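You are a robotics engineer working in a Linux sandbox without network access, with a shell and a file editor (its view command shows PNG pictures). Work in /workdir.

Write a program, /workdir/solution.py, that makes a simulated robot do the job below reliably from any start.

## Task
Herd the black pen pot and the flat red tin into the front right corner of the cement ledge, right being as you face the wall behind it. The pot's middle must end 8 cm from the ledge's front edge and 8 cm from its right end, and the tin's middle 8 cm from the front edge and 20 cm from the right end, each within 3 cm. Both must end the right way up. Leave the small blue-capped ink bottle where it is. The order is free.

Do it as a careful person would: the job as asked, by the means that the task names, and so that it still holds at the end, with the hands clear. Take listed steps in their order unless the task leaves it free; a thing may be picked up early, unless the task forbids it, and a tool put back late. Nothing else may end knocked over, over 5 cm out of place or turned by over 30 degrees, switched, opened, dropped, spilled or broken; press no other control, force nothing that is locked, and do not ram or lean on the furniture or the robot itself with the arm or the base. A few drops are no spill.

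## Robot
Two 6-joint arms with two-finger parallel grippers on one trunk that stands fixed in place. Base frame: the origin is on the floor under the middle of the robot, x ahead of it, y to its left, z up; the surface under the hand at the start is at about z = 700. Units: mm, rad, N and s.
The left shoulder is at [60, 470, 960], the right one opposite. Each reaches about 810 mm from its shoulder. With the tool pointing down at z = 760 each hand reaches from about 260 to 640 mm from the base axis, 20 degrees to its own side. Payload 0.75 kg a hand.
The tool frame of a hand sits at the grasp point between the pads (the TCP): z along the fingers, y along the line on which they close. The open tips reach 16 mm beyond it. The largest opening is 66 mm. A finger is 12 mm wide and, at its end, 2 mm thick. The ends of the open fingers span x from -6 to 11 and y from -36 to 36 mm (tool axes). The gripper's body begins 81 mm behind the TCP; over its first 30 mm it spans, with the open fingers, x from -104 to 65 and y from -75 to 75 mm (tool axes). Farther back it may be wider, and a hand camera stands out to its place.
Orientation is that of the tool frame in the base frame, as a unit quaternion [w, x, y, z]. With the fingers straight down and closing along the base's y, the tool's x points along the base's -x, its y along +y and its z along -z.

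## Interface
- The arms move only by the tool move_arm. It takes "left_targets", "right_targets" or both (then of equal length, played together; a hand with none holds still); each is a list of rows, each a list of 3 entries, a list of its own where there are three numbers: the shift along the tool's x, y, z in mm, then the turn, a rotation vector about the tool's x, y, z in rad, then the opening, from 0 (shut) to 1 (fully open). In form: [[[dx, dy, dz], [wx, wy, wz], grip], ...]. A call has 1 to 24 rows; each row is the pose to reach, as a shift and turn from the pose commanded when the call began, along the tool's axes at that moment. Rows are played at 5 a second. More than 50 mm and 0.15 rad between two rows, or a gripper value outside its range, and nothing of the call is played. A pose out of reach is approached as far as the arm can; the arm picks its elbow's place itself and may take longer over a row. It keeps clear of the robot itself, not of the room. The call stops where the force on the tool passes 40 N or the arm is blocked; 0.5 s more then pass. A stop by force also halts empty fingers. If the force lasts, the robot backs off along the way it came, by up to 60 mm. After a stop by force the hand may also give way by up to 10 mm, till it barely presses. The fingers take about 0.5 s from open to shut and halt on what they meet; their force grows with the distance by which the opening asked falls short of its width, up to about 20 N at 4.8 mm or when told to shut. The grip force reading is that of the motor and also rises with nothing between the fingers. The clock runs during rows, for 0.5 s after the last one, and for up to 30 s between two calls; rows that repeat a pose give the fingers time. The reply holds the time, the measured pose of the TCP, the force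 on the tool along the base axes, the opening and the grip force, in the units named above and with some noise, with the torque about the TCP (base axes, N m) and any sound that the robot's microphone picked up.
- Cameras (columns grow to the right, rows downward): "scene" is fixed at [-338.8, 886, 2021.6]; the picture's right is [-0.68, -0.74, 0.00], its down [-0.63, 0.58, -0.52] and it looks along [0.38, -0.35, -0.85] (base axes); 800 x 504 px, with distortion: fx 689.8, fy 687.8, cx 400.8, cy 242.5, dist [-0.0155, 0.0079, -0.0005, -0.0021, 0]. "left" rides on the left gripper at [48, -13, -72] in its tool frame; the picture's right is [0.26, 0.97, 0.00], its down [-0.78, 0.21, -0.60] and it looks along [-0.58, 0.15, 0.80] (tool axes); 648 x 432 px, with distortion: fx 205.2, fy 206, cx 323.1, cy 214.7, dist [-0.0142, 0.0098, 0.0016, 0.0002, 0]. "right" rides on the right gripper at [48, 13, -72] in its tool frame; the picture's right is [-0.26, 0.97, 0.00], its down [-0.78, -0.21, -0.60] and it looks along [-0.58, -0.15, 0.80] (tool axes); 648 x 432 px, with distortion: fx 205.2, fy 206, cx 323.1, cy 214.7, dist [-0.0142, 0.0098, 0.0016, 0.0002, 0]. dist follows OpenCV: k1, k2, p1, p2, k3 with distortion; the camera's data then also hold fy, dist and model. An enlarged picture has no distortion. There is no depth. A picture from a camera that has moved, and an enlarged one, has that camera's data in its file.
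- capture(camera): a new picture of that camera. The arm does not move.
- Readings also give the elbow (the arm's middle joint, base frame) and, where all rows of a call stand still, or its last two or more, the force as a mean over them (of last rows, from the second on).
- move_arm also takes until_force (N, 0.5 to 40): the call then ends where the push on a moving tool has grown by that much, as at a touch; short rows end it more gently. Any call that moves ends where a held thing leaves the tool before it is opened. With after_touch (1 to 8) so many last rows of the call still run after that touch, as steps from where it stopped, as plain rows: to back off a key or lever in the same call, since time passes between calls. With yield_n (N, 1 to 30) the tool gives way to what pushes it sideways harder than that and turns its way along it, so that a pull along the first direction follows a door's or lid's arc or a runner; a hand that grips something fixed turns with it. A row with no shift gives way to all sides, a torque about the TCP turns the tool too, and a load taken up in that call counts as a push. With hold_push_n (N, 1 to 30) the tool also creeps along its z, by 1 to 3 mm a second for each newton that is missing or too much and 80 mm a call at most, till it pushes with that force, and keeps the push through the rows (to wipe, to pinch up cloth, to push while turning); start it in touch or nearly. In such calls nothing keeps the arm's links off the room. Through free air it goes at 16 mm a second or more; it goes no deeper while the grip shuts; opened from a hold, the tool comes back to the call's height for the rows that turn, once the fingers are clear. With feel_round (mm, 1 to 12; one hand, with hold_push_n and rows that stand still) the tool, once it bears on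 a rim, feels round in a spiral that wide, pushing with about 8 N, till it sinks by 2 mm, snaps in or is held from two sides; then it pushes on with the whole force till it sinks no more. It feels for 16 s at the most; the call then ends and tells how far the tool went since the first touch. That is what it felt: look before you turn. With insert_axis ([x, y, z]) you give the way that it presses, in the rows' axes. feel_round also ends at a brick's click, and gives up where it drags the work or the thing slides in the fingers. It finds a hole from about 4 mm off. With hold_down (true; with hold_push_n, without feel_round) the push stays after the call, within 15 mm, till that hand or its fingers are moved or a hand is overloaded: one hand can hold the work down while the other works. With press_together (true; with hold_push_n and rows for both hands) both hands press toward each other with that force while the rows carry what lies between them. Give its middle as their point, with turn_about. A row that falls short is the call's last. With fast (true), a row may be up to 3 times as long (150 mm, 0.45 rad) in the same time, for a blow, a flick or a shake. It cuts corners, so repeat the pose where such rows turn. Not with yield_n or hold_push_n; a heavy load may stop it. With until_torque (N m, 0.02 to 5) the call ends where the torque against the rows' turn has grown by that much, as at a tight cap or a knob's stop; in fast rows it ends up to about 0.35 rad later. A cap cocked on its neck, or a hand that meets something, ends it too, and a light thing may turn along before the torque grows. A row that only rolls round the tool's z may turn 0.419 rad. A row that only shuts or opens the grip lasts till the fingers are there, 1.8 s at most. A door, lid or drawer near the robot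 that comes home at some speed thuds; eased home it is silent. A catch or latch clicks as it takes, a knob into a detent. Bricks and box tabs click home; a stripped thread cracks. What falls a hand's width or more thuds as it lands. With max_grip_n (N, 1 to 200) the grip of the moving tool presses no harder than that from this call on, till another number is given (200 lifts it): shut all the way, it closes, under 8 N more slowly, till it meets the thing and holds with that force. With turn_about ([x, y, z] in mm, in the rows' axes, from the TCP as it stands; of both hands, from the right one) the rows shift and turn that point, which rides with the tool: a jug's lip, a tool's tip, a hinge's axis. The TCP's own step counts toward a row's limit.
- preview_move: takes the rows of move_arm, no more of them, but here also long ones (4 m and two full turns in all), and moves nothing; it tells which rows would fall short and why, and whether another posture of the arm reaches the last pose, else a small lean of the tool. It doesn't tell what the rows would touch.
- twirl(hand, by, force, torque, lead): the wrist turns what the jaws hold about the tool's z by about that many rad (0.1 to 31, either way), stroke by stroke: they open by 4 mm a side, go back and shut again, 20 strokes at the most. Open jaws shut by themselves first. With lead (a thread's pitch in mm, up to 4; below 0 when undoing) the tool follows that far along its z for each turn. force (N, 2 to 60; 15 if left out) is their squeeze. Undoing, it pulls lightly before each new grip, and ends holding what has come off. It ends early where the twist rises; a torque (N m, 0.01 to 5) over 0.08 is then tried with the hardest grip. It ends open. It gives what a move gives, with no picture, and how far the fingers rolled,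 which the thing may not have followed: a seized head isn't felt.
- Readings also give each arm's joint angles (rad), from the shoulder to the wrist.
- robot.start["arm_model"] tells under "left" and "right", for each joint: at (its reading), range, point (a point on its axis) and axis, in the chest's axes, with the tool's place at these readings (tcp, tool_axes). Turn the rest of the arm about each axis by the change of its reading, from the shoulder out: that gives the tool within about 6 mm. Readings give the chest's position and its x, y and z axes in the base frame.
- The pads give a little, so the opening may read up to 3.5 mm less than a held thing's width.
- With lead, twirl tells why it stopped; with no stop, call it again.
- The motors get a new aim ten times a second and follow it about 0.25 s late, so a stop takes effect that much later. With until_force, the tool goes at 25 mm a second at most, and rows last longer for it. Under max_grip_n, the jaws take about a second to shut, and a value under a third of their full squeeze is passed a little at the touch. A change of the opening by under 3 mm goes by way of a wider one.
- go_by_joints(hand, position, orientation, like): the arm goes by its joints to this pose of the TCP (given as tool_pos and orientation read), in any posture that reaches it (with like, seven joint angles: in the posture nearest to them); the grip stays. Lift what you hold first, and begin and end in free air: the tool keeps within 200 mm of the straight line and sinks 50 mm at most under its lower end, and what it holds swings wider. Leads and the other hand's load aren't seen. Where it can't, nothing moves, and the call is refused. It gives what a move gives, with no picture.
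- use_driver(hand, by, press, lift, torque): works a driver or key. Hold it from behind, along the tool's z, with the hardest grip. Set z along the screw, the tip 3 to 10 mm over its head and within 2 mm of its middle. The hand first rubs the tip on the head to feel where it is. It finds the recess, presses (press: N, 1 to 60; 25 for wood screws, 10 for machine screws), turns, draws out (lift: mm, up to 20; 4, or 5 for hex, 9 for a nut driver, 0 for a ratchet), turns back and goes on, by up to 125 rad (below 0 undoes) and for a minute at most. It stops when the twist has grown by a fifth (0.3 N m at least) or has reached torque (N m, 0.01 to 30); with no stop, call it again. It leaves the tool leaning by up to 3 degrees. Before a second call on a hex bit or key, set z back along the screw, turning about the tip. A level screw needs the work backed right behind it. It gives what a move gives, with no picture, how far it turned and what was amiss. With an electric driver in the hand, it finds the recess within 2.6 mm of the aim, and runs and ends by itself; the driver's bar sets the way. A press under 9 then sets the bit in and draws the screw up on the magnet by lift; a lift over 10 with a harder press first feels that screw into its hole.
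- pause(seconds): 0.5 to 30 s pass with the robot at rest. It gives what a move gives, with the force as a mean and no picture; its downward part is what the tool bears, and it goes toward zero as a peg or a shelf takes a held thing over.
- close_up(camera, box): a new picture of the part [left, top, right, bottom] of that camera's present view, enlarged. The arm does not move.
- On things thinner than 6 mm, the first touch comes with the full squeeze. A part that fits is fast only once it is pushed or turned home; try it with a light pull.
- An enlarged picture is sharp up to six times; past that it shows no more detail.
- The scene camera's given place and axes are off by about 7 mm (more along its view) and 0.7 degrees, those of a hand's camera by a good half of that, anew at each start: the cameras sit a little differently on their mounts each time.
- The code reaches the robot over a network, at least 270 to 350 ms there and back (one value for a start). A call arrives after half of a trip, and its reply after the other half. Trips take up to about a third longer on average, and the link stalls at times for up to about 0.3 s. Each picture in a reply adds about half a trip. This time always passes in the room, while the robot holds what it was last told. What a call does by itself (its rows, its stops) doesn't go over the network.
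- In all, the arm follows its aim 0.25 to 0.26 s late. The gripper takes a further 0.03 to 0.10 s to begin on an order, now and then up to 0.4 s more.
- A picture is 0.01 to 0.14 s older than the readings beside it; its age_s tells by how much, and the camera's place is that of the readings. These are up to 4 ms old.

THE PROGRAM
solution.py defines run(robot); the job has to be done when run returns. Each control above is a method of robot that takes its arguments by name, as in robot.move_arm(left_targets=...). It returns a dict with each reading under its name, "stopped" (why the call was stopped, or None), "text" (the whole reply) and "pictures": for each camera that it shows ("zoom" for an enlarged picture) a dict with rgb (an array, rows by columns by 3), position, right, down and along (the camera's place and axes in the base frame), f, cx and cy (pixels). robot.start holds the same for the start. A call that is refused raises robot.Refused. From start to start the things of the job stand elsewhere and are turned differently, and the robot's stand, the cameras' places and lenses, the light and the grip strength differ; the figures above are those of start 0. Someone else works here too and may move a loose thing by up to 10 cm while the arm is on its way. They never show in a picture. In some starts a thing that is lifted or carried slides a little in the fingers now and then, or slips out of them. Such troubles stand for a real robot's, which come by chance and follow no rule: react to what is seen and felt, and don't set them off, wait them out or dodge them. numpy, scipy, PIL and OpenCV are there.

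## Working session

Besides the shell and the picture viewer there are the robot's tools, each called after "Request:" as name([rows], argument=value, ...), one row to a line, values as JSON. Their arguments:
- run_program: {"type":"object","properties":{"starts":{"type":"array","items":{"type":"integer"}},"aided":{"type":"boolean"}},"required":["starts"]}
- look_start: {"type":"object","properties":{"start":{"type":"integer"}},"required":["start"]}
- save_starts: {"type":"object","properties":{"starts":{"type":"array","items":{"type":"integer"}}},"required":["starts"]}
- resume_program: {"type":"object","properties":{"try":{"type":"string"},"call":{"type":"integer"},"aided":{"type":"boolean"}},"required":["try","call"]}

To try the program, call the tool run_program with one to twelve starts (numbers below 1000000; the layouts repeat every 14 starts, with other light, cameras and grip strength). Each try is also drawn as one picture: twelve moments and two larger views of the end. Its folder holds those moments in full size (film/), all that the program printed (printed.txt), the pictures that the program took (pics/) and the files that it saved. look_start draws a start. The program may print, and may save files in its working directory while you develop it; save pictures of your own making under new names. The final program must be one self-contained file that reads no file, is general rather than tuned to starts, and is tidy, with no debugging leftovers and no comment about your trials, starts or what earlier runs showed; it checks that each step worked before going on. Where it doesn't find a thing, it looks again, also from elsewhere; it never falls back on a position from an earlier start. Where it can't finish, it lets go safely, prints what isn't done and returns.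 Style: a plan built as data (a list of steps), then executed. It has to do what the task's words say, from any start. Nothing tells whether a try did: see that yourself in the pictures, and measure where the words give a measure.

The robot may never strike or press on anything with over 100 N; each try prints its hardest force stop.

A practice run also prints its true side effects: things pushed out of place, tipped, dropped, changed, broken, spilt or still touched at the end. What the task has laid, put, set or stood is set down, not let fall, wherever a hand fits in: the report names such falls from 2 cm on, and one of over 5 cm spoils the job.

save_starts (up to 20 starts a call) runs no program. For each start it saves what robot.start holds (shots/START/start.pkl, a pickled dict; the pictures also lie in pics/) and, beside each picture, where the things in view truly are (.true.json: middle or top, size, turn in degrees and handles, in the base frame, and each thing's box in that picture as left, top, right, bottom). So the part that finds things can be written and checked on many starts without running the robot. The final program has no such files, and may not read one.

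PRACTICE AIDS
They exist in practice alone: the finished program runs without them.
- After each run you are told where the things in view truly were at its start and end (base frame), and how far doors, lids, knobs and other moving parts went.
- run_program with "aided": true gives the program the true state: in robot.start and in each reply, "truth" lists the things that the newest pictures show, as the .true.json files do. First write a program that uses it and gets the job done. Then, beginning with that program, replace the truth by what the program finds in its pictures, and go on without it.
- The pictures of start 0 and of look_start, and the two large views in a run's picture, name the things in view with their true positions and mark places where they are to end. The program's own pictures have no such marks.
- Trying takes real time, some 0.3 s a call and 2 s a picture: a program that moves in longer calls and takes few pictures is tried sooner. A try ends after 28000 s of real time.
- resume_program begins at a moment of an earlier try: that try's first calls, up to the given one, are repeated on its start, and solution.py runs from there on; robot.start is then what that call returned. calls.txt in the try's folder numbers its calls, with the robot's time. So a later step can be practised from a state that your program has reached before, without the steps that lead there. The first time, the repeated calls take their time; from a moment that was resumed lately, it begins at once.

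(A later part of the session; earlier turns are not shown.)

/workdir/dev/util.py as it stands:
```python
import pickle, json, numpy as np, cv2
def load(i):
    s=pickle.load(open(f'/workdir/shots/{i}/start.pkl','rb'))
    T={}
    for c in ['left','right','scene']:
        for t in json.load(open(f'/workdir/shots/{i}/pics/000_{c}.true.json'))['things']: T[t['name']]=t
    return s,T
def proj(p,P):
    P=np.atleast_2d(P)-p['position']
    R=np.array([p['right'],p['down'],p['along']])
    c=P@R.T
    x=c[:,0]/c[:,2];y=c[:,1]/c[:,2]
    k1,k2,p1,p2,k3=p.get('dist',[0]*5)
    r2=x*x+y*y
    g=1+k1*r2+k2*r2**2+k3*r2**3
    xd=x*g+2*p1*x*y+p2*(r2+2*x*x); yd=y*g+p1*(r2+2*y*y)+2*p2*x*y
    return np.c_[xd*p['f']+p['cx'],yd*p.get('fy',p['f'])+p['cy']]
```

View /tmp/a.png

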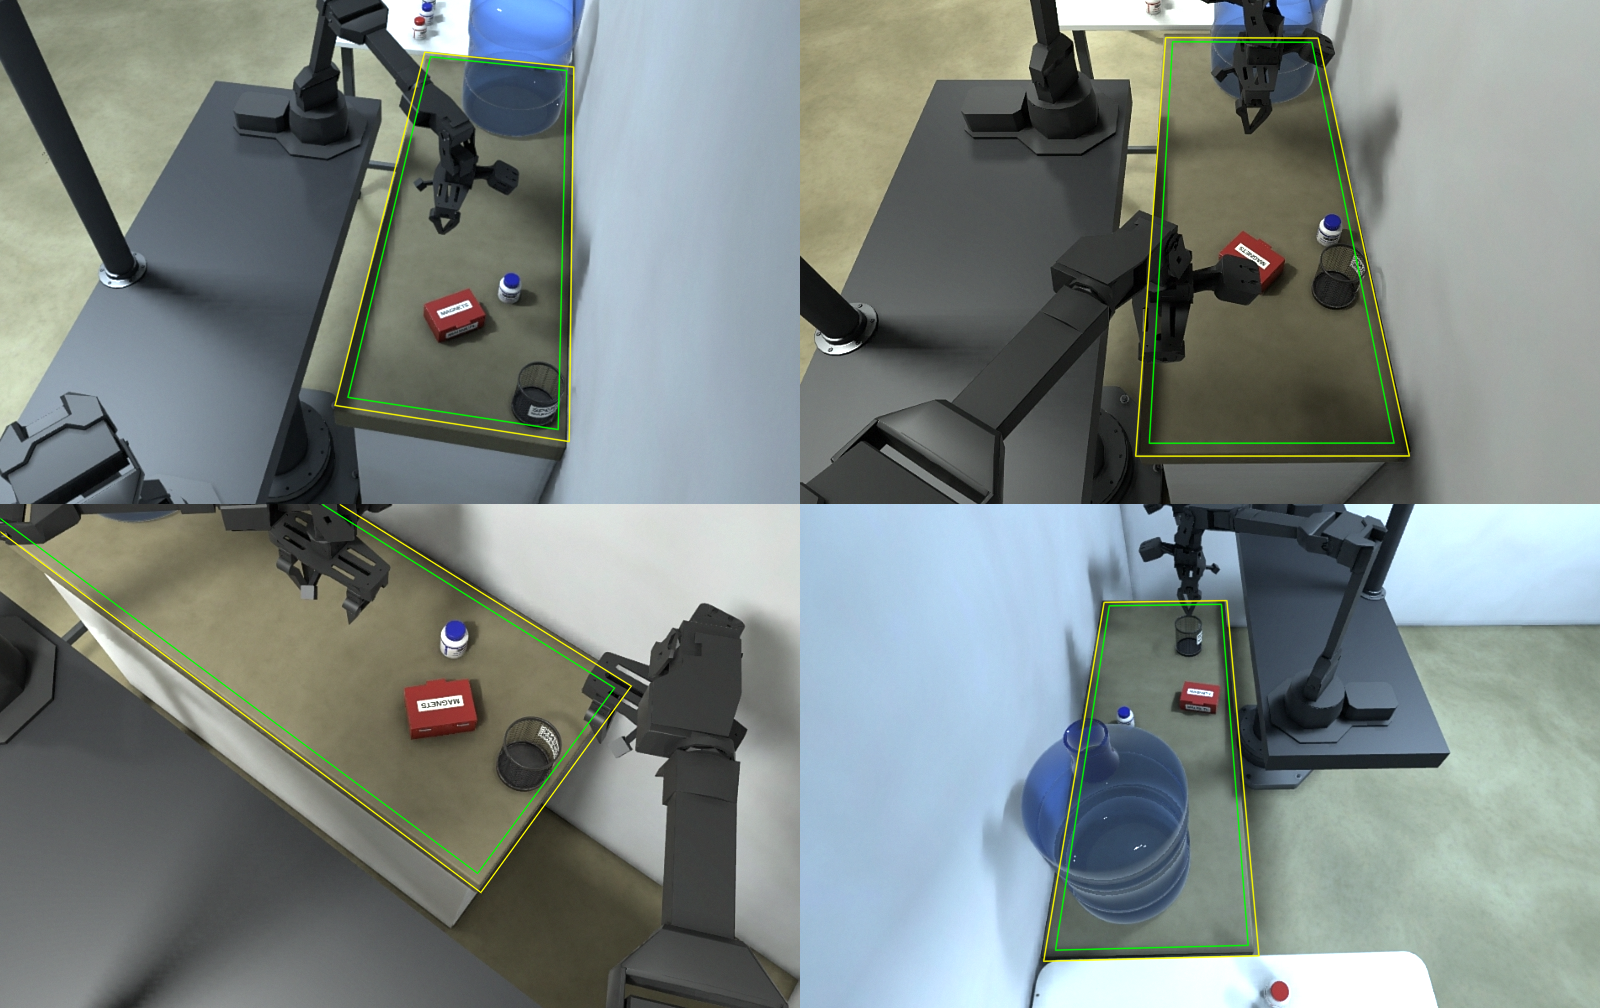

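Request:
look_start(start=13)

```text
clock: 0.0
left_tool_pos: [406.8, 97.1, 955.4]
left_orientation: [-0.003, 0.001, 1.0, 0.004]
left_contact_force: [0.2, -0.9, -0.2]
left_wrist_torque: [0.01, -0.04, 0.05]
left_opening: 65.9
left_grip_force: 0.1
left_joint angles: [0.822, 0.574, 0.0, 1.079, 0.0, 1.501, 0.819]
left_elbow: [204.7, 312.8, 1179.2]
right_tool_pos: [430.7, -307.6, 1015.0]
right_orientation: [-0.005, -0.001, 1.0, -0.002]
right_contact_force: [0.4, 0.9, 0.2]
right_wrist_torque: [0.01, 0.01, -0.01]
right_opening: 65.7
right_grip_force: 0.0
right_joint angles: [0.412, 0.168, 0.0, 1.508, 0.0, 1.478, 0.41]
right_elbow: [161.5, -425.5, 1246.0]
chest position: [-0.2, 0.2, 959.9]
chest axes: [[1.0, 0.0, 0.0], [0.0, 1.0, 0.0], [0.0, 0.0, 1.0]]
pictures: runs/002_start13/pics/000_scene.png, runs/002_start13/pics/000_right.png, runs/002_start13/pics/000_left.png
```

View /workdir/runs/002_start13/pics/000_scene.png

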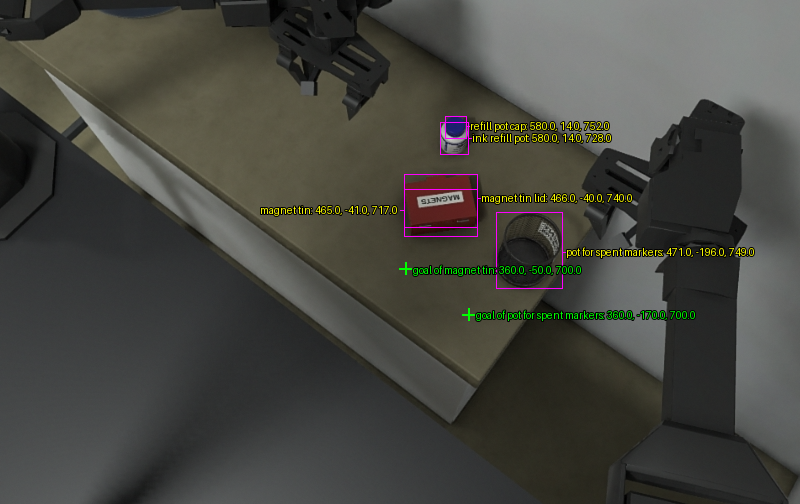

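```bash
cd /workdir; python3 -c "
import sys; sys.path.insert(0,'dev')
from util import *
ims=[]
for i in [1,3,5,7,9,13]:
    s,T=load(i)
    ims.append(s['pictures']['right']['rgb'][:,:,::-1])
cv2.imwrite('/tmp/a.png',np.vstack([np.hstack(ims[:3]),np.hstack(ims[3:])]))
"
```

```text
(no output)
```

View /tmp/a.png

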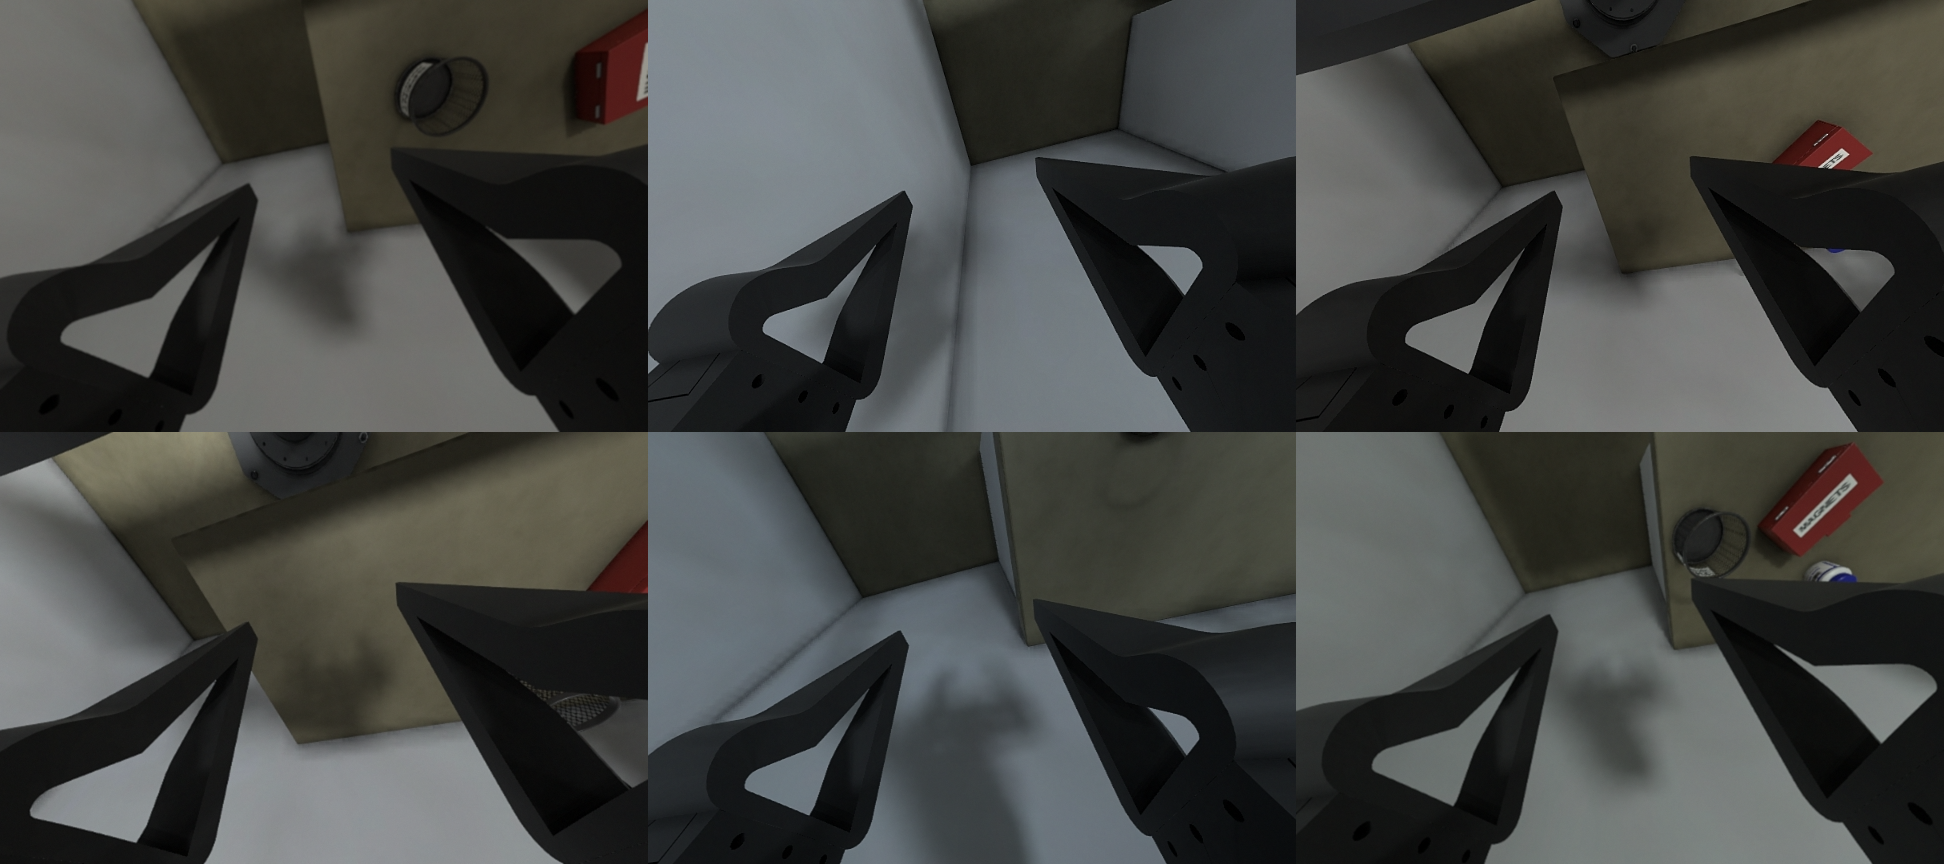

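```bash
cd /workdir; cat > dev/lib0.py <<'E'
import numpy as np, pickle, time
from scipy.spatial.transform import Rotation as Rot
def q2R(q): return Rot.from_quat([q[1],q[2],q[3],q[0]]).as_matrix()
DOWN=np.diag([-1.,1,-1])
def ori(yaw=0,lean_dir=0,lean=0):
    """degrees; lean: tips point toward lean_dir"""
    a=np.radians(lean_dir)
    ax=np.array([np.sin(a),-np.cos(a),0])
    return Rot.from_rotvec(ax*np.radians(lean)).as_matrix()@Rot.from_euler('z',yaw,degrees=True).as_matrix()@DOWN
class X:
    def __init__(s,robot):
        s.r=robot; s.last=robot.start; s.grip={'left':1.,'right':1.}; s.log=[('start',robot.start)]
    def pose(s,h): return np.array(s.last[h+'_tool_pos']),q2R(s.last[h+'_orientation'])
    def go(s,h,p,R=None,grip=None,step=40,hold=1,tag='',**kw):
        p0,R0=s.pose(h); p=np.array(p,float)
        if R is None: R=R0
        if grip is not None: s.grip[h]=grip
        d=R0.T@(p-p0); w=Rot.from_matrix(R0.T@R).as_rotvec()
        n=int(max(np.ceil(np.linalg.norm(d)/step),np.ceil(np.linalg.norm(w)/.14),1))
        if n+hold>24:
            s.go(h,(p+p0)/2,R0@Rot.from_rotvec(w/2).as_matrix(),step=step,hold=0,**kw)
            return s.go(h,p,R,step=step,hold=hold,tag=tag,**kw)
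        rows=[[(d*min(1,k/n)).tolist(),(w*min(1,k/n)).tolist(),s.grip[h]] for k in range(1,n+1+hold)]
        t=time.time()
        s.last=s.r.move_arm(**{h+'_targets':rows},**kw)
        p1,R1=s.pose(h)
        print(tag,h,'t',s.last['clock'],'real %.1f'%(time.time()-t),'err',(p1-p).round(1),np.degrees(Rot.from_matrix(R1@R.T).as_rotvec()).round(1),'F',s.last[h+'_contact_force'],s.last['stopped'],list(s.last['pictures']))
        s.log.append((tag,s.last))
        return s.last
    def cap(s,c,tag=''):
        r=s.r.capture(camera=c); s.log.append((tag,r)); return r
    def zoom(s,c,box,tag=''):
        r=s.r.close_up(camera=c,box=[int(b) for b in box]); s.log.append((tag,r)); return r
    def save(s): pickle.dump(s.log,open('log.pkl','wb'))
def proj(p,P):
    P=np.atleast_2d(P)-p['position']
    c=P@np.array([p['right'],p['down'],p['along']]).T
    return np.c_[c[:,0]/c[:,2]*p['f']+p['cx'],c[:,1]/c[:,2]*p['f']+p['cy']]
def truth(r):
    return {t['name']:t for t in r.get('truth',[])} if not isinstance(r.get('truth'),dict) else {t['name']:t for t in r['truth']['things']}
E
cat dev/lib0.py > solution.py; cat >> solution.py <<'E'
def run(robot):
    x=X(robot)
    print(robot.start.get('truth'))
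    sc=robot.start['pictures']['scene']
    r=x.go('left',[400,150,900],ori(),0.0)
    print(r['text']); print(r.keys())
    x.go('left',[400,150,900],ori())
    def z():
        u=proj(sc,x.pose('left')[0]+[0,0,70])[0]
        r=x.zoom('scene',[u[0]-110,u[1]-90,u[0]+110,u[1]+90]); return r
    r=z(); print(r['text'], r.keys(), {k:v for k,v in r['pictures']['zoom'].items() if k!='rgb'})
    x.go('left',[400,150,900],ori(90)); z()
    x.go('left',[400,150,900],ori(90),1.0); z()
    x.go('right',[400,-130,900],ori(90,90,60),0.0)
    x.go('right',[400,-50,880],ori(90,90,90),0.0)
    x.cap('right')
    x.go('left',[400,150,900],ori(0),0.0)
    x.cap('right')
    x.save()
E
```

```text
(no output)
```

Request:
run_program(starts=[3], aided=true)

```text
start 3: the program ran to its end; ended at 19 s after 12 calls; force stops 0; side effects: none; picture: runs/003_start3/film.png
truly, at the start (base frame, mm): pot for spent markers middle [594.0, -80.0, 749.0], turned -65.0 degrees; cement ledge top [444.0, 419.0, 700.0], turned -90.0 degrees; magnet tin middle [424.0, 87.0, 717.0], turned -57.0 degrees; magnet tin lid middle [425.0, 86.0, 740.0], turned to -0.0 degrees (shut 0.0, open 105.0); refill pot cap middle [530.0, 171.0, 752.0], turned -90.0 degrees; ink refill pot middle [530.0, 171.0, 728.0], turned -90.0 degrees
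truly, at the end (base frame, mm): pot for spent markers middle [594.0, -80.0, 749.0], turned -65.0 degrees; cement ledge top [444.0, 419.0, 700.0], turned -90.0 degrees; magnet tin middle [424.0, 87.0, 717.0], turned -57.0 degrees; magnet tin lid middle [425.0, 86.0, 740.0], turned to -0.0 degrees (shut 0.0, open 105.0); refill pot cap middle [530.0, 171.0, 752.0], turned -90.0 degrees; ink refill pot middle [530.0, 171.0, 728.0], turned -90.0 degrees
truly, parts that move: magnet tin lid turns from 0 (shut) to 105 (open) degrees: -0 at the start, -0 to -0 on the way, -0 at the end
e': 'refill pot cap', 'centre': [530.0, 171.0, 752.0], 'size': [32.0, 32.0, 13.0], 'yaw': -90.0, 'tilt': 0, 'foot_top_z': [745.0, 759.0]}, {'name': 'ink refill pot', 'centre': [530.0, 171.0, 728.0], 'size': [44.0, 44.0, 56.0], 'yaw': -90.0, 'tilt': 0, 'foot_top_z': [700.0, 756.0]}]
 left t 1.3 real 0.7 err [ 0.7 -1.8  7.5] [-0.6 -0.6  0. ] F [2.5, -3.9, 7.1] None []
clock: 1.3
left_tool_pos: [400.7, 148.2, 907.5]
left_orientation: [0.005, 0.0, 1.0, -0.005]
left_contact_force: [2.5, -3.9, 7.1]
left_wrist_torque: [0.37, 0.22, -0.02]
left_opening: 0.2
left_grip_force: 18.7
left_joint angles: [0.756, 0.443, 0.0, 1.461, 0.002, 1.223, 0.756]
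left_elbow: [192.5, 346.3, 1205.0]
right_tool_pos: [323.0, -717.5, 962.8]
right_orientation: [-0.014, 0.001, 1.0, 0.012]
right_contact_force: [0.8, -2.6, 1.6]
right_wrist_torque: [0.18, 0.11, 0.03]
right_opening: 65.8
right_grip_force: 0.1
right_joint angles: [-0.756, 0.079, 0.0, 1.803, -0.002, 1.297, -0.754]
right_elbow: [120.3, -525.6, 1253.7]
left joints allow a turn about the tool's z of: [3.665, -2.269]
chest position: [0.1, 0.0, 960.1]
chest axes: [[1.0, 0.0, 0.0], [0.0, 1.0, 0.0], [0.0, 0.0, 1.0]]
dict_keys(['stopped', 'text', 'clock', 'left_tool_pos', 'left_orientation', 'left_contact_force', 'left_wrist_torque', 'left_opening', 'left_grip_force', 'left_joint angles', 'left_elbow', 'right_tool_pos', 'right_orientation', 'right_contact_force', 'right_wrist_torque', 'right_opening', 'right_grip_force', 'right_joint angles', 'right_elbow', "left joints allow a turn about the tool's z of", 'chest position', 'chest axes', 'truth', 'pictures'])
 left t 2.6 real 0.6 err [-0.2 -0.1  0.5] [ 0.  -0.1  0. ] F [3.3, -3.6, 7.3] None []
2.79 times; it has an f, cx and cy of its own dict_keys(['stopped', 'text', '2.79 times; it has an f, cx and cy of its own', 'truth', 'pictures']) {'position': array([ 449.8, -716.1, 1864.3]), 'right': array([0.9859, 0.1672, 0.    ]), 'down': array([ 0.1274, -0.7514, -0.6474]), 'along': array([-0.1082,  0.6383, -0.7622]), 'f': 1927.9, 'cx': 253.3, 'cy': 377.7, 'age_s': 0.074}
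 left t 6.6 real 1.5 err [-0.3  0.8 -3.2] [ 0.2  0.3 -0.2] F [-1.2, 0.6, 3.1] None []
 left t 8.4 real 0.6 err [-0.8  1.6 -3.5] [0.3 0.5 0.3] F [-3.9, 5.4, 0.4] None []
 right t 13.0 real 1.7 err [-0.4 -5.5 -3.9] [-1.5 -0.3 -0.3] F [-10.5, -5.6, 3.9] None []
 right t 14.8 real 1.6 err [ 0.8  1.1 -0.1] [0.  0.5 0.2] F [-9.1, -6.5, 8.1] None []
 left t 18.8 real 1.7 err [-0.5  1.  -3. ] [0.5 0.2 0.3] F [-8.6, 8.9, -4.1] None []
```

```bash
cd /workdir; ls runs/003_start3 runs/003_start3/pics; cat runs/003_start3/calls.txt | cut -c1-200; python3 -c "
import pickle,cv2,numpy as np
L=pickle.load(open('runs/003_start3/log.pkl','rb'))
ims=[]
for t,r in L[1:]:
    for c,p in r['pictures'].items():
        im=p['rgb'][:,:,::-1]; print(c,im.shape)
        im=(255*(im/255.)**.55).astype(np.uint8)
        o=np.zeros((510,650,3),np.uint8); o[:im.shape[0],:im.shape[1]]=im[:510,:650]; ims.append(o)
ims.append(ims[0]*0)
cv2.imwrite('/tmp/a.png',np.vstack([np.hstack(ims[:3]),np.hstack(ims[3:6])]))
"
```

```text
runs/003_start3:
calls.txt
film
film.png
log.pkl
pics
printed.txt
solution.py

runs/003_start3/pics:
000_left.json
000_left.png
000_right.json
000_right.png
000_scene.json
000_scene.png
003_zoom.json
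003_zoom.png
006_zoom.json
006_zoom.png
008_zoom.json
008_zoom.png
012_right.json
012_right.png
015_right.json
015_right.png
1 1.3 s move_arm
2 2.6 s move_arm
3 2.9 s close_up
4 6.6 s move_arm
5 6.9 s close_up
6 8.4 s move_arm
7 8.7 s close_up
8 13.0 s move_arm
9 14.8 s move_arm
10 15.2 s capture
11 18.8 s move_arm
12 19.1 s capture
zoom (506, 800, 3)
zoom (506, 800, 3)
zoom (506, 800, 3)
right (432, 648, 3)
right (432, 648, 3)
```

View /tmp/a.png

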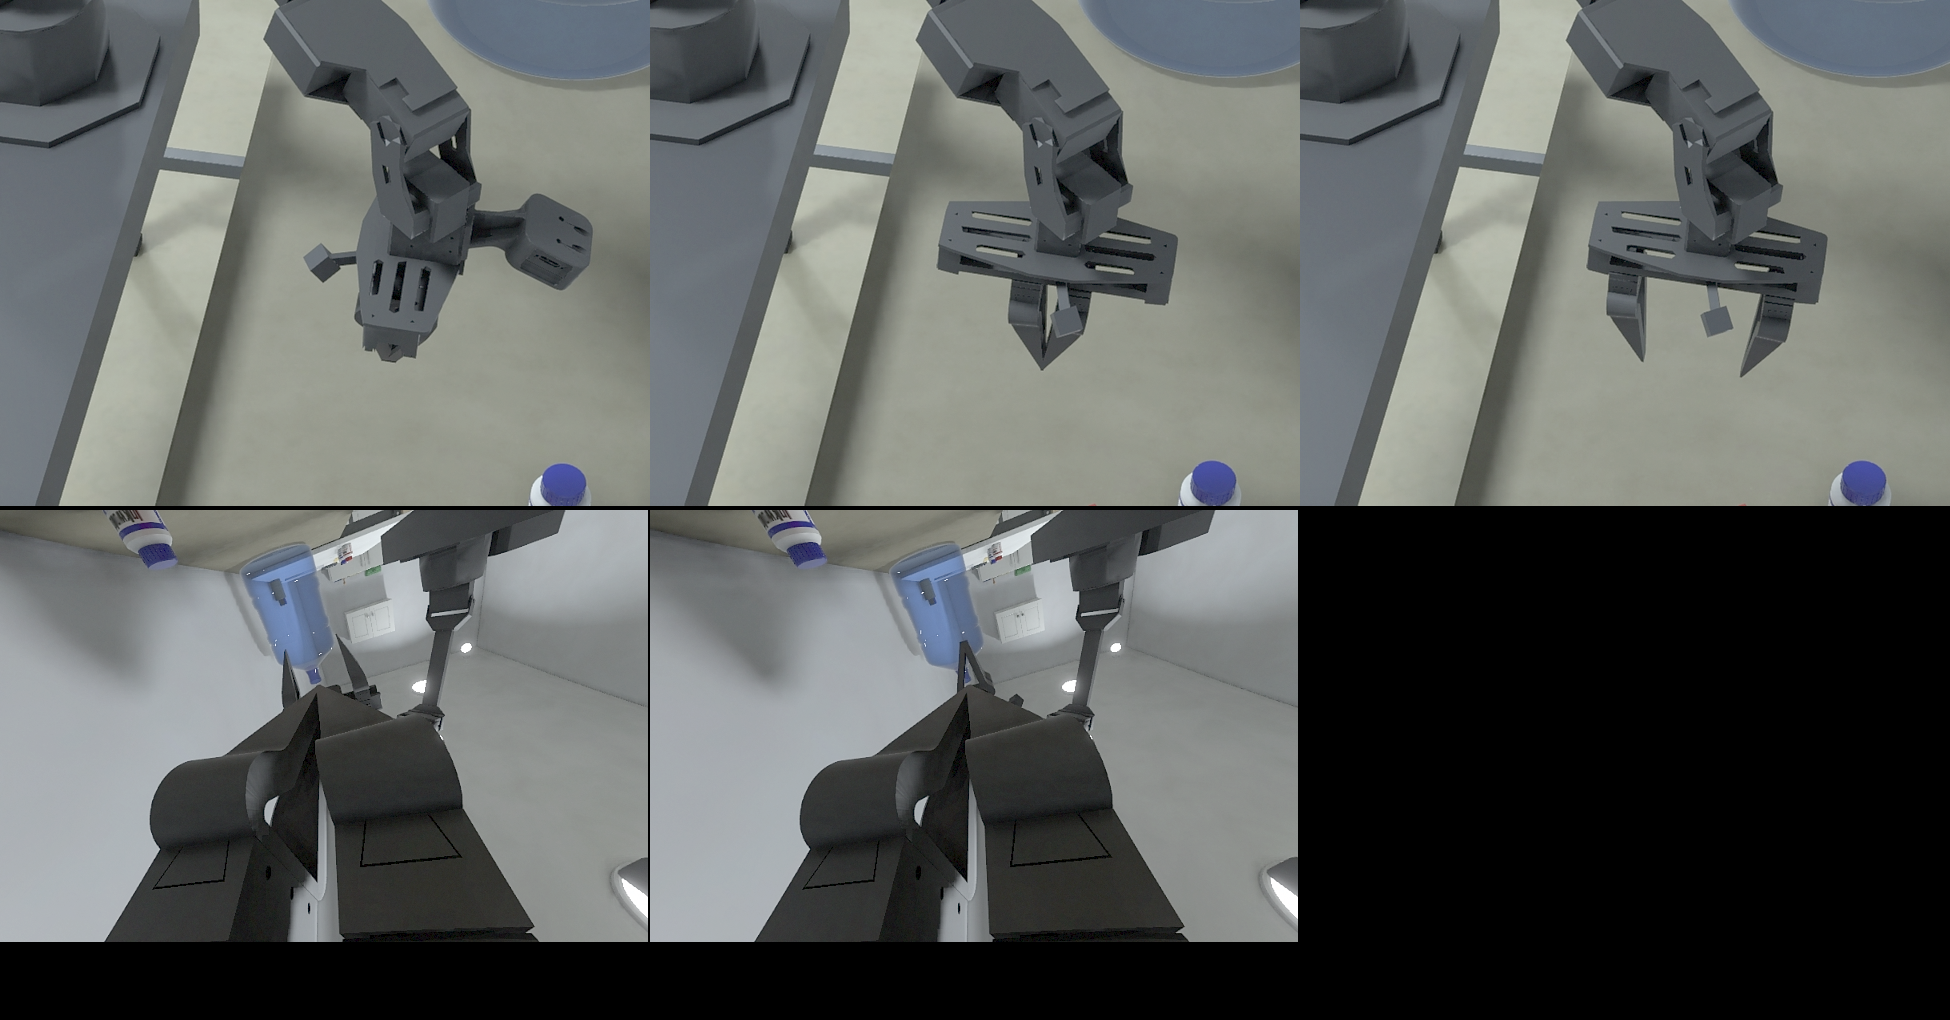

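```bash
cd /workdir; cat dev/lib0.py > solution.py; cat >> solution.py <<'E'
def run(robot):
    x=X(robot)
    sc=robot.start['pictures']['scene']
    x.go('right',[330,-560,1000],ori(),0.0)
    P=np.array([480,200,980.])
    v=P-[60,0,0]-sc['position']; v/=np.linalg.norm(v)
    z=np.array([1,0,0.]); z-=v*(z@v); z/=np.linalg.norm(z)
    def zz():
        p,R=x.pose('left')
        u=proj(sc,p-R[:,2]*70)[0]
        x.zoom('scene',[u[0]-130,u[1]-100,u[0]+130,u[1]+100])
    R=np.c_[v,np.cross(z,v),z]
    x.go('left',P,R,0.0); x.go('left',P,R,0.0); zz()
    x.go('left',P,R,1.0,hold=4); zz()
    R=np.c_[np.cross(v,z),v,z]
    x.go('left',P,R,0.0); x.go('left',P,R,0.0); zz()
    x.save()
E
```

```text
(no output)
```

Request:
run_program(starts=[5])

```text
start 5: the program ran to its end; ended at 16 s after 9 calls; force stops 0; side effects: none; picture: runs/004_start5/film.png
truly, at the start (base frame, mm): pot for spent markers middle [577.0, 146.0, 749.0], turned 2.0 degrees; cement ledge top [444.0, 420.0, 700.0], turned -90.0 degrees; magnet tin middle [425.0, 198.0, 717.0], turned 49.0 degrees; magnet tin lid middle [426.0, 199.0, 740.0], turned to -0.0 degrees (shut 0.0, open 105.0); refill pot cap middle [584.0, 270.0, 752.0], turned -90.0 degrees; ink refill pot middle [584.0, 270.0, 728.0], turned -90.0 degrees
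truly, at the end (base frame, mm): pot for spent markers middle [577.0, 146.0, 749.0], turned 2.0 degrees; cement ledge top [444.0, 420.0, 700.0], turned -90.0 degrees; magnet tin middle [425.0, 198.0, 717.0], turned 49.0 degrees; magnet tin lid middle [426.0, 199.0, 740.0], turned to -0.0 degrees (shut 0.0, open 105.0); refill pot cap middle [584.0, 270.0, 752.0], turned -90.0 degrees; ink refill pot middle [584.0, 270.0, 728.0], turned -90.0 degrees
truly, parts that move: magnet tin lid turns from 0 (shut) to 105 (open) degrees: -0 at the start, -0 to -0 on the way, -0 at the end
 right t 3.5 real 1.5 err [-3.4  3.3 -0.9] [1.  0.  0.1] F [-10.0, 4.8, -5.2] None []
 left t 7.1 real 1.5 err [0.1 0.3 5. ] [-0.  -0.2  0.1] F [-1.4, 0.4, 5.7] None []
 left t 8.4 real 1.1 err [ 0.3  0.6 -0.1] [-0.  -0.1  0.1] F [-2.6, 1.6, 6.2] None []
 left t 10.7 real 0.8 err [ 0.3  0.7 -0.3] [ 0.1 -0.1  0.1] F [-1.2, 3.3, 4.9] None []
 left t 14.1 real 1.4 err [-0.6  0.5 -2.5] [25.3 -1.3  2. ] F [-5.0, 8.1, 1.9] None []
 left t 15.1 real 1.1 err [-0.2  0.9 -3.8] [25.  -0.9  2.2] F [-6.3, 8.4, 0.4] None []
```

```bash
cd /workdir; sed -i 's/R=np.c_\[np.cross(v,z),v,z\]/R=np.c_[np.cross(z,v),-v,z]/' solution.py
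```

```text
(no output)
```

Request:
run_program(starts=[5], aided=true)

```text
start 5: the program ran to its end; ended at 17 s after 9 calls; force stops 0; side effects: none; picture: runs/005_start5/film.png
truly, at the start (base frame, mm): pot for spent markers middle [577.0, 146.0, 749.0], turned 2.0 degrees; cement ledge top [444.0, 420.0, 700.0], turned -90.0 degrees; magnet tin middle [425.0, 198.0, 717.0], turned 49.0 degrees; magnet tin lid middle [426.0, 199.0, 740.0], turned to -0.0 degrees (shut 0.0, open 105.0); refill pot cap middle [584.0, 270.0, 752.0], turned -90.0 degrees; ink refill pot middle [584.0, 270.0, 728.0], turned -90.0 degrees
truly, at the end (base frame, mm): pot for spent markers middle [577.0, 146.0, 749.0], turned 2.0 degrees; cement ledge top [444.0, 420.0, 700.0], turned -90.0 degrees; magnet tin middle [425.0, 198.0, 717.0], turned 49.0 degrees; magnet tin lid middle [426.0, 199.0, 740.0], turned to -0.0 degrees (shut 0.0, open 105.0); refill pot cap middle [584.0, 270.0, 752.0], turned -90.0 degrees; ink refill pot middle [584.0, 270.0, 728.0], turned -90.0 degrees
truly, parts that move: magnet tin lid turns from 0 (shut) to 105 (open) degrees: -0 at the start, -0 to -0 on the way, -0 at the end
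 right t 3.5 real 1.8 err [-3.4  3.3 -0.9] [1.  0.  0.1] F [-10.0, 4.8, -5.2] None []
 left t 7.1 real 1.7 err [0.1 0.3 5. ] [-0.  -0.2  0.1] F [-1.4, 0.4, 5.7] None []
 left t 8.4 real 1.3 err [ 0.3  0.6 -0.1] [-0.  -0.1  0.1] F [-2.6, 1.6, 6.2] None []
 left t 10.7 real 0.9 err [ 0.3  0.7 -0.3] [ 0.1 -0.1  0.1] F [-1.2, 3.3, 4.9] None []
 left t 14.7 real 1.8 err [ 0.1  0.3 -1.3] [-0.3  0.   0.1] F [-0.5, 1.3, 2.2] None []
 left t 15.9 real 1.3 err [ 0.1  0.1 -1.7] [ 0.1  0.1 -0.1] F [-0.6, 1.2, 0.3] None []
```

```bash
cd /workdir; cat > /tmp/r.py <<'E'
import sys; sys.path.insert(0,'dev')
import pickle,cv2,numpy as np,glob
from lib0 import *
L=pickle.load(open(sorted(glob.glob('runs/*_start5/log.pkl'))[-1],'rb'))
ims=[]
k=0
for t,r in L[1:]:
    if 'left_tool_pos' in r: p=np.array(r['left_tool_pos']);R=q2R(r['left_orientation'])
    for c,pic in r['pictures'].items():
        ax=1 if k<2 else 0; k+=1
        S=2.5
        a,zz=np.meshgrid(np.arange(-125,125,1/S),np.arange(-230,40,1/S))
        P=p+a.reshape(-1,1)*R[:,ax]+zz.reshape(-1,1)*R[:,2]
        u=proj(pic,P).astype(np.float32).reshape(*a.shape,2)
        im=cv2.remap(pic['rgb'][:,:,::-1],u[...,0],u[...,1],cv2.INTER_LINEAR)
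        im=(255*(im/255.)**.5).astype(np.uint8)
        for g in range(-120,121,20):
            cv2.line(im,(int((g+125)*S),0),(int((g+125)*S),2000),(0,255,255) if g==0 else (255,200,0),1); cv2.putText(im,str(g),(int((g+125)*S),12),0,.4,(0,0,255))
        for g in range(-220,41,20):
            cv2.line(im,(0,int((g+230)*S)),(2000,int((g+230)*S)),(0,255,255) if g==0 else (255,200,0),1); cv2.putText(im,str(g),(0,int((g+230)*S)),0,.4,(0,0,255))
        ims.append(im)
cv2.imwrite('/tmp/a.png',np.hstack(ims))
E
python3 /tmp/r.py
```

```text
(no output)
```

View /tmp/a.png

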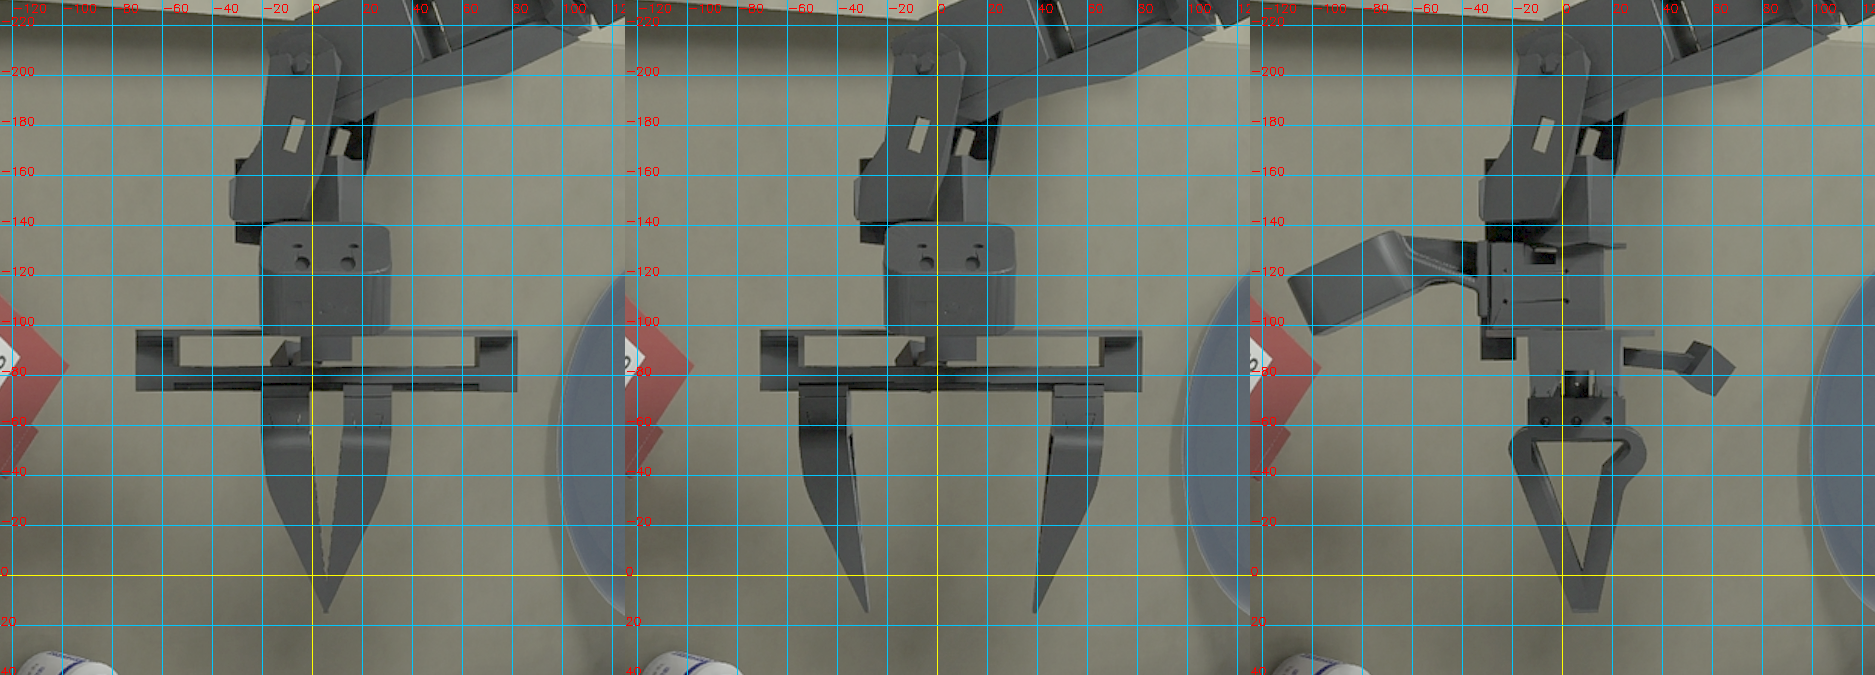

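```bash
cd /workdir; cat >> dev/lib0.py <<'E'
def show(x,tag=''):
    T=truth(x.last)
    print('   ',tag,[(n[:6],t['centre'],t.get('yaw'),t.get('tilt')) for n,t in T.items() if n in('pot for spent markers','magnet tin')])
def tip(x,h,p,R,**kw): return x.go(h,np.array(p,float)-R[:,2]*16-R[:,0]*3,R,**kw)
E
cat dev/lib0.py > solution.py; cat >> solution.py <<'E'
def run(robot):
    x=X(robot)
    sc=robot.start['pictures']['scene']
    def z(P):
        u=proj(sc,np.array(P))[0]
        x.zoom('scene',[u[0]-130,u[1]-90,u[0]+130,u[1]+90])
    T=truth(robot.start); c=np.array(T['pot for spent markers']['centre'])
    R=ori(30,30,15)
    tip(x,'right',[c[0],c[1],860],R,grip=0.)
    tip(x,'right',[c[0],c[1],830],R); z(c)
    tip(x,'right',[c[0],c[1],768],R,step=10); show(x); z(c)
    for k in range(1,8):
        tip(x,'right',[c[0]-15*k,c[1],768],R,step=5); show(x)
        if k in(3,7): z(c)
    tip(x,'right',[c[0]-85,c[1],768],R,step=5); show(x)
    tip(x,'right',[c[0]-85,c[1],860],R,step=10); show(x)
    x.save()
E
```

```text
(no output)
```

Request:
run_program(starts=[1000], aided=true)

```text
start 1000: the program ran to its end; ended at 431 s after 403 calls; force stops 0; side effects: none; picture: runs/006_start1000/film.png
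truly, at the start (base frame, mm): pot for spent markers middle [545.0, 183.0, 749.0], turned 172.0 degrees; cement ledge top [494.0, 370.0, 700.0], turned -90.0 degrees; magnet tin middle [371.0, 209.0, 717.0], turned -101.0 degrees; magnet tin lid middle [371.0, 208.0, 740.0], turned to -0.0 degrees (shut 0.0, open 105.0); refill pot cap middle [580.0, 293.0, 752.0], turned -90.0 degrees; ink refill pot middle [580.0, 293.0, 728.0], turned -90.0 degrees
truly, at the end (base frame, mm): pot for spent markers middle [545.0, 183.0, 749.0], turned 172.0 degrees; cement ledge top [494.0, 370.0, 700.0], turned -90.0 degrees; magnet tin middle [371.0, 209.0, 717.0], turned -101.0 degrees; magnet tin lid middle [371.0, 208.0, 740.0], turned to -0.0 degrees (shut 0.0, open 105.0); refill pot cap middle [580.0, 293.0, 752.0], turned -90.0 degrees; ink refill pot middle [580.0, 293.0, 728.0], turned -90.0 degrees
truly, parts that move: magnet tin lid turns from 0 (shut) to 105 (open) degrees: -0 at the start, -0 to -0 on the way, -0 at the end
5] [ 5.  -3.3  0.6] F [0.6, 1.0, -0.6] None []
 right t 413.1 real 1.3 err [-32.7 -47.5   4.7] [ 5.  -3.3  0.6] F [0.0, -0.8, -0.3] None []
 right t 414.1 real 1.2 err [-32.6 -47.5   4.6] [ 5.  -3.3  0.6] F [0.6, -0.4, -0.8] None []
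 right t 415.2 real 1.1 err [-32.6 -47.5   4.7] [ 5.  -3.3  0.6] F [0.6, 0.2, 0.0] None []
 right t 416.2 real 1.1 err [-32.6 -47.5   4.7] [ 5.  -3.3  0.6] F [0.3, 0.3, -0.7] None []
 right t 417.3 real 1.1 err [-32.6 -47.5   4.8] [ 5.  -3.3  0.6] F [-1.3, -2.5, -1.5] None []
 right t 418.3 real 1.2 err [-32.5 -47.5   4.8] [ 5.  -3.3  0.6] F [-1.3, -1.4, -0.7] None []
 right t 419.4 real 1.1 err [-32.6 -47.4   4.8] [ 5.  -3.3  0.6] F [-1.2, -0.6, -0.9] None []
 right t 420.4 real 1.0 err [-31.6 -46.7   7.7] [ 5.1 -3.4  0.6] F [-14.7, -20.6, -0.1] None []
 right t 421.5 real 1.2 err [-64.4 -94.4  12.7] [10.2 -6.7  1.2] F [7.1, 11.5, 1.1] None []
     [('pot fo', [545.0, 183.0, 749.0], 172.0, 0), ('magnet', [371.0, 209.0, 717.0], -101.0, 0)]
 right t 422.5 real 1.2 err [-49.4 -94.5  12.4] [10.1 -6.8  1.2] F [7.3, 11.9, -0.5] None []
     [('pot fo', [545.0, 183.0, 749.0], 172.0, 0), ('magnet', [371.0, 209.0, 717.0], -101.0, 0)]
 right t 423.6 real 1.1 err [-34.4 -94.4  12.3] [10.1 -6.8  1.2] F [0.6, -0.4, 0.5] None []
     [('pot fo', [545.0, 183.0, 749.0], 172.0, 0), ('magnet', [371.0, 209.0, 717.0], -101.0, 0)]
 right t 425.1 real 1.0 err [-19.4 -94.4  12.2] [10.1 -6.8  1.2] F [-0.6, -0.6, 0.7] None []
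     [('pot fo', [545.0, 183.0, 749.0], 172.0, 0), ('magnet', [371.0, 209.0, 717.0], -101.0, 0)]
 right t 426.2 real 0.9 err [ -4.6 -94.5  12.1] [10.1 -6.8  1.2] F [11.5, 15.5, 1.6] None []
     [('pot fo', [545.0, 183.0, 749.0], 172.0, 0), ('magnet', [371.0, 209.0, 717.0], -101.0, 0)]
 right t 427.2 real 1.0 err [ 10.4 -94.4  12. ] [10.1 -6.8  1.2] F [-3.2, -4.9, 1.1] None []
     [('pot fo', [545.0, 183.0, 749.0], 172.0, 0), ('magnet', [371.0, 209.0, 717.0], -101.0, 0)]
 right t 428.3 real 1.7 err [ 24.3 -93.9  11.9] [10.2 -6.7  1.4] F [5.4, 5.7, 0.0] None []
     [('pot fo', [545.0, 183.0, 749.0], 172.0, 0), ('magnet', [371.0, 209.0, 717.0], -101.0, 0)]
 right t 429.9 real 1.2 err [  3.5 -93.3  11.8] [10.2 -6.7  1.4] F [7.9, 10.1, 0.9] None []
     [('pot fo', [545.0, 183.0, 749.0], 172.0, 0), ('magnet', [371.0, 209.0, 717.0], -101.0, 0)]
 right t 431.0 real 1.5 err [  2.  -94.4 -84. ] [ 9.8 -6.6  1.3] F [-4.3, -8.5, -1.3] None []
     [('pot fo', [545.0, 183.0, 749.0], 172.0, 0), ('magnet', [371.0, 209.0, 717.0], -101.0, 0)]
```

```bash
cd /workdir; sed -i 's/R=ori(30,30,15)/R=ori(36,36,27)/; s/tip(x,.right.,\[c\[0\],c\[1\],860\],R,grip=0.)/x.go("right",[400,-250,950],ori(),0.); tip(x,"right",[c[0],c[1],860],R,grip=0.)/' solution.py
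```

```text
(no output)
```

Request:
run_program(starts=[3], aided=true)

```text
start 3: the program ran to its end; ended at 29 s after 17 calls; force stops 0; side effects: none; picture: runs/007_start3/film.png
truly, at the start (base frame, mm): pot for spent markers middle [594.0, -80.0, 749.0], turned -65.0 degrees; cement ledge top [444.0, 419.0, 700.0], turned -90.0 degrees; magnet tin middle [424.0, 87.0, 717.0], turned -57.0 degrees; magnet tin lid middle [425.0, 86.0, 740.0], turned to -0.0 degrees (shut 0.0, open 105.0); refill pot cap middle [530.0, 171.0, 752.0], turned -90.0 degrees; ink refill pot middle [530.0, 171.0, 728.0], turned -90.0 degrees
truly, at the end (base frame, mm): pot for spent markers middle [569.0, -9.0, 749.0], turned -65.0 degrees; cement ledge top [444.0, 419.0, 700.0], turned -90.0 degrees; magnet tin middle [424.0, 87.0, 717.0], turned -57.0 degrees; magnet tin lid middle [425.0, 86.0, 740.0], turned to -0.0 degrees (shut 0.0, open 105.0); refill pot cap middle [530.0, 171.0, 752.0], turned -90.0 degrees; ink refill pot middle [530.0, 171.0, 728.0], turned -90.0 degrees
truly, parts that move: magnet tin lid turns from 0 (shut) to 105 (open) degrees: -0 at the start, -0 to -0 on the way, -0 at the end
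 right t 3.3 real 2.4 err [-1.7 -4.1 -5.1] [-1.1 -0.3 -0.1] F [-11.5, -9.3, -1.8] None []
 right t 5.8 real 2.0 err [ 0.2  0.7 -1.8] [-0.6  0.7 -0. ] F [-20.2, -14.3, 1.3] None []
 right t 7.0 real 1.6 err [1.7 2.3 3.3] [ 0.3 -0.3 -0.1] F [4.2, 3.0, 4.9] None []
 right t 10.0 real 1.8 err [0.7 0.8 2.1] [ 0.4 -0.5 -0.1] F [2.3, 2.9, 4.9] None []
     [('pot fo', [569.0, -9.0, 749.0], -65.0, 0), ('magnet', [424.0, 87.0, 717.0], -57.0, 0)]
 right t 12.4 real 1.1 err [ -4.8  -6.2 -25.8] [-1.4  2.2  0.2] F [19.3, 13.5, -6.6] None []
     [('pot fo', [569.0, -9.0, 749.0], -65.0, 0), ('magnet', [424.0, 87.0, 717.0], -57.0, 0)]
 right t 14.6 real 1.8 err [-0.7 -0.5 -3.4] [-0.6  0.2 -0.1] F [20.5, 15.1, -7.8] None []
     [('pot fo', [569.0, -9.0, 749.0], -65.0, 0), ('magnet', [424.0, 87.0, 717.0], -57.0, 0)]
 right t 16.3 real 0.8 err [ 0.3 -0.   0.9] [ 0.2 -0.4  0.1] F [19.2, 14.8, -7.8] None []
     [('pot fo', [569.0, -9.0, 749.0], -65.0, 0), ('magnet', [424.0, 87.0, 717.0], -57.0, 0)]
 right t 18.6 real 0.9 err [ 1.4 -0.3  1.4] [-0.  -0.   0.1] F [15.5, 13.1, -7.9] None []
     [('pot fo', [569.0, -9.0, 749.0], -65.0, 0), ('magnet', [424.0, 87.0, 717.0], -57.0, 0)]
 right t 20.5 real 1.5 err [ 0.2 -0.1  0.4] [-0.1 -0.   0.3] F [17.3, 13.8, -8.5] None []
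     [('pot fo', [569.0, -9.0, 749.0], -65.0, 0), ('magnet', [424.0, 87.0, 717.0], -57.0, 0)]
 right t 22.3 real 1.0 err [-0.8 -0.1 -1. ] [ 0.1  0.2 -0.4] F [15.5, 12.9, -7.7] None []
     [('pot fo', [569.0, -9.0, 749.0], -65.0, 0), ('magnet', [424.0, 87.0, 717.0], -57.0, 0)]
 right t 23.9 real 0.9 err [1.3 0.3 1.1] [ 0.  -0.4 -0.1] F [14.8, 12.5, -7.0] None []
     [('pot fo', [569.0, -9.0, 749.0], -65.0, 0), ('magnet', [424.0, 87.0, 717.0], -57.0, 0)]
 right t 26.3 real 1.4 err [ 0.   5.6 20.5] [ 1.5 -1.5  0.3] F [-12.5, -10.3, 1.4] None []
     [('pot fo', [569.0, -9.0, 749.0], -65.0, 0), ('magnet', [424.0, 87.0, 717.0], -57.0, 0)]
 right t 29.0 real 1.5 err [ -3.5  -2.5 -25.5] [-1.9  1.9  0.2] F [2.1, 2.1, -9.2] None []
     [('pot fo', [569.0, -9.0, 749.0], -65.0, 0), ('magnet', [424.0, 87.0, 717.0], -57.0, 0)]
```

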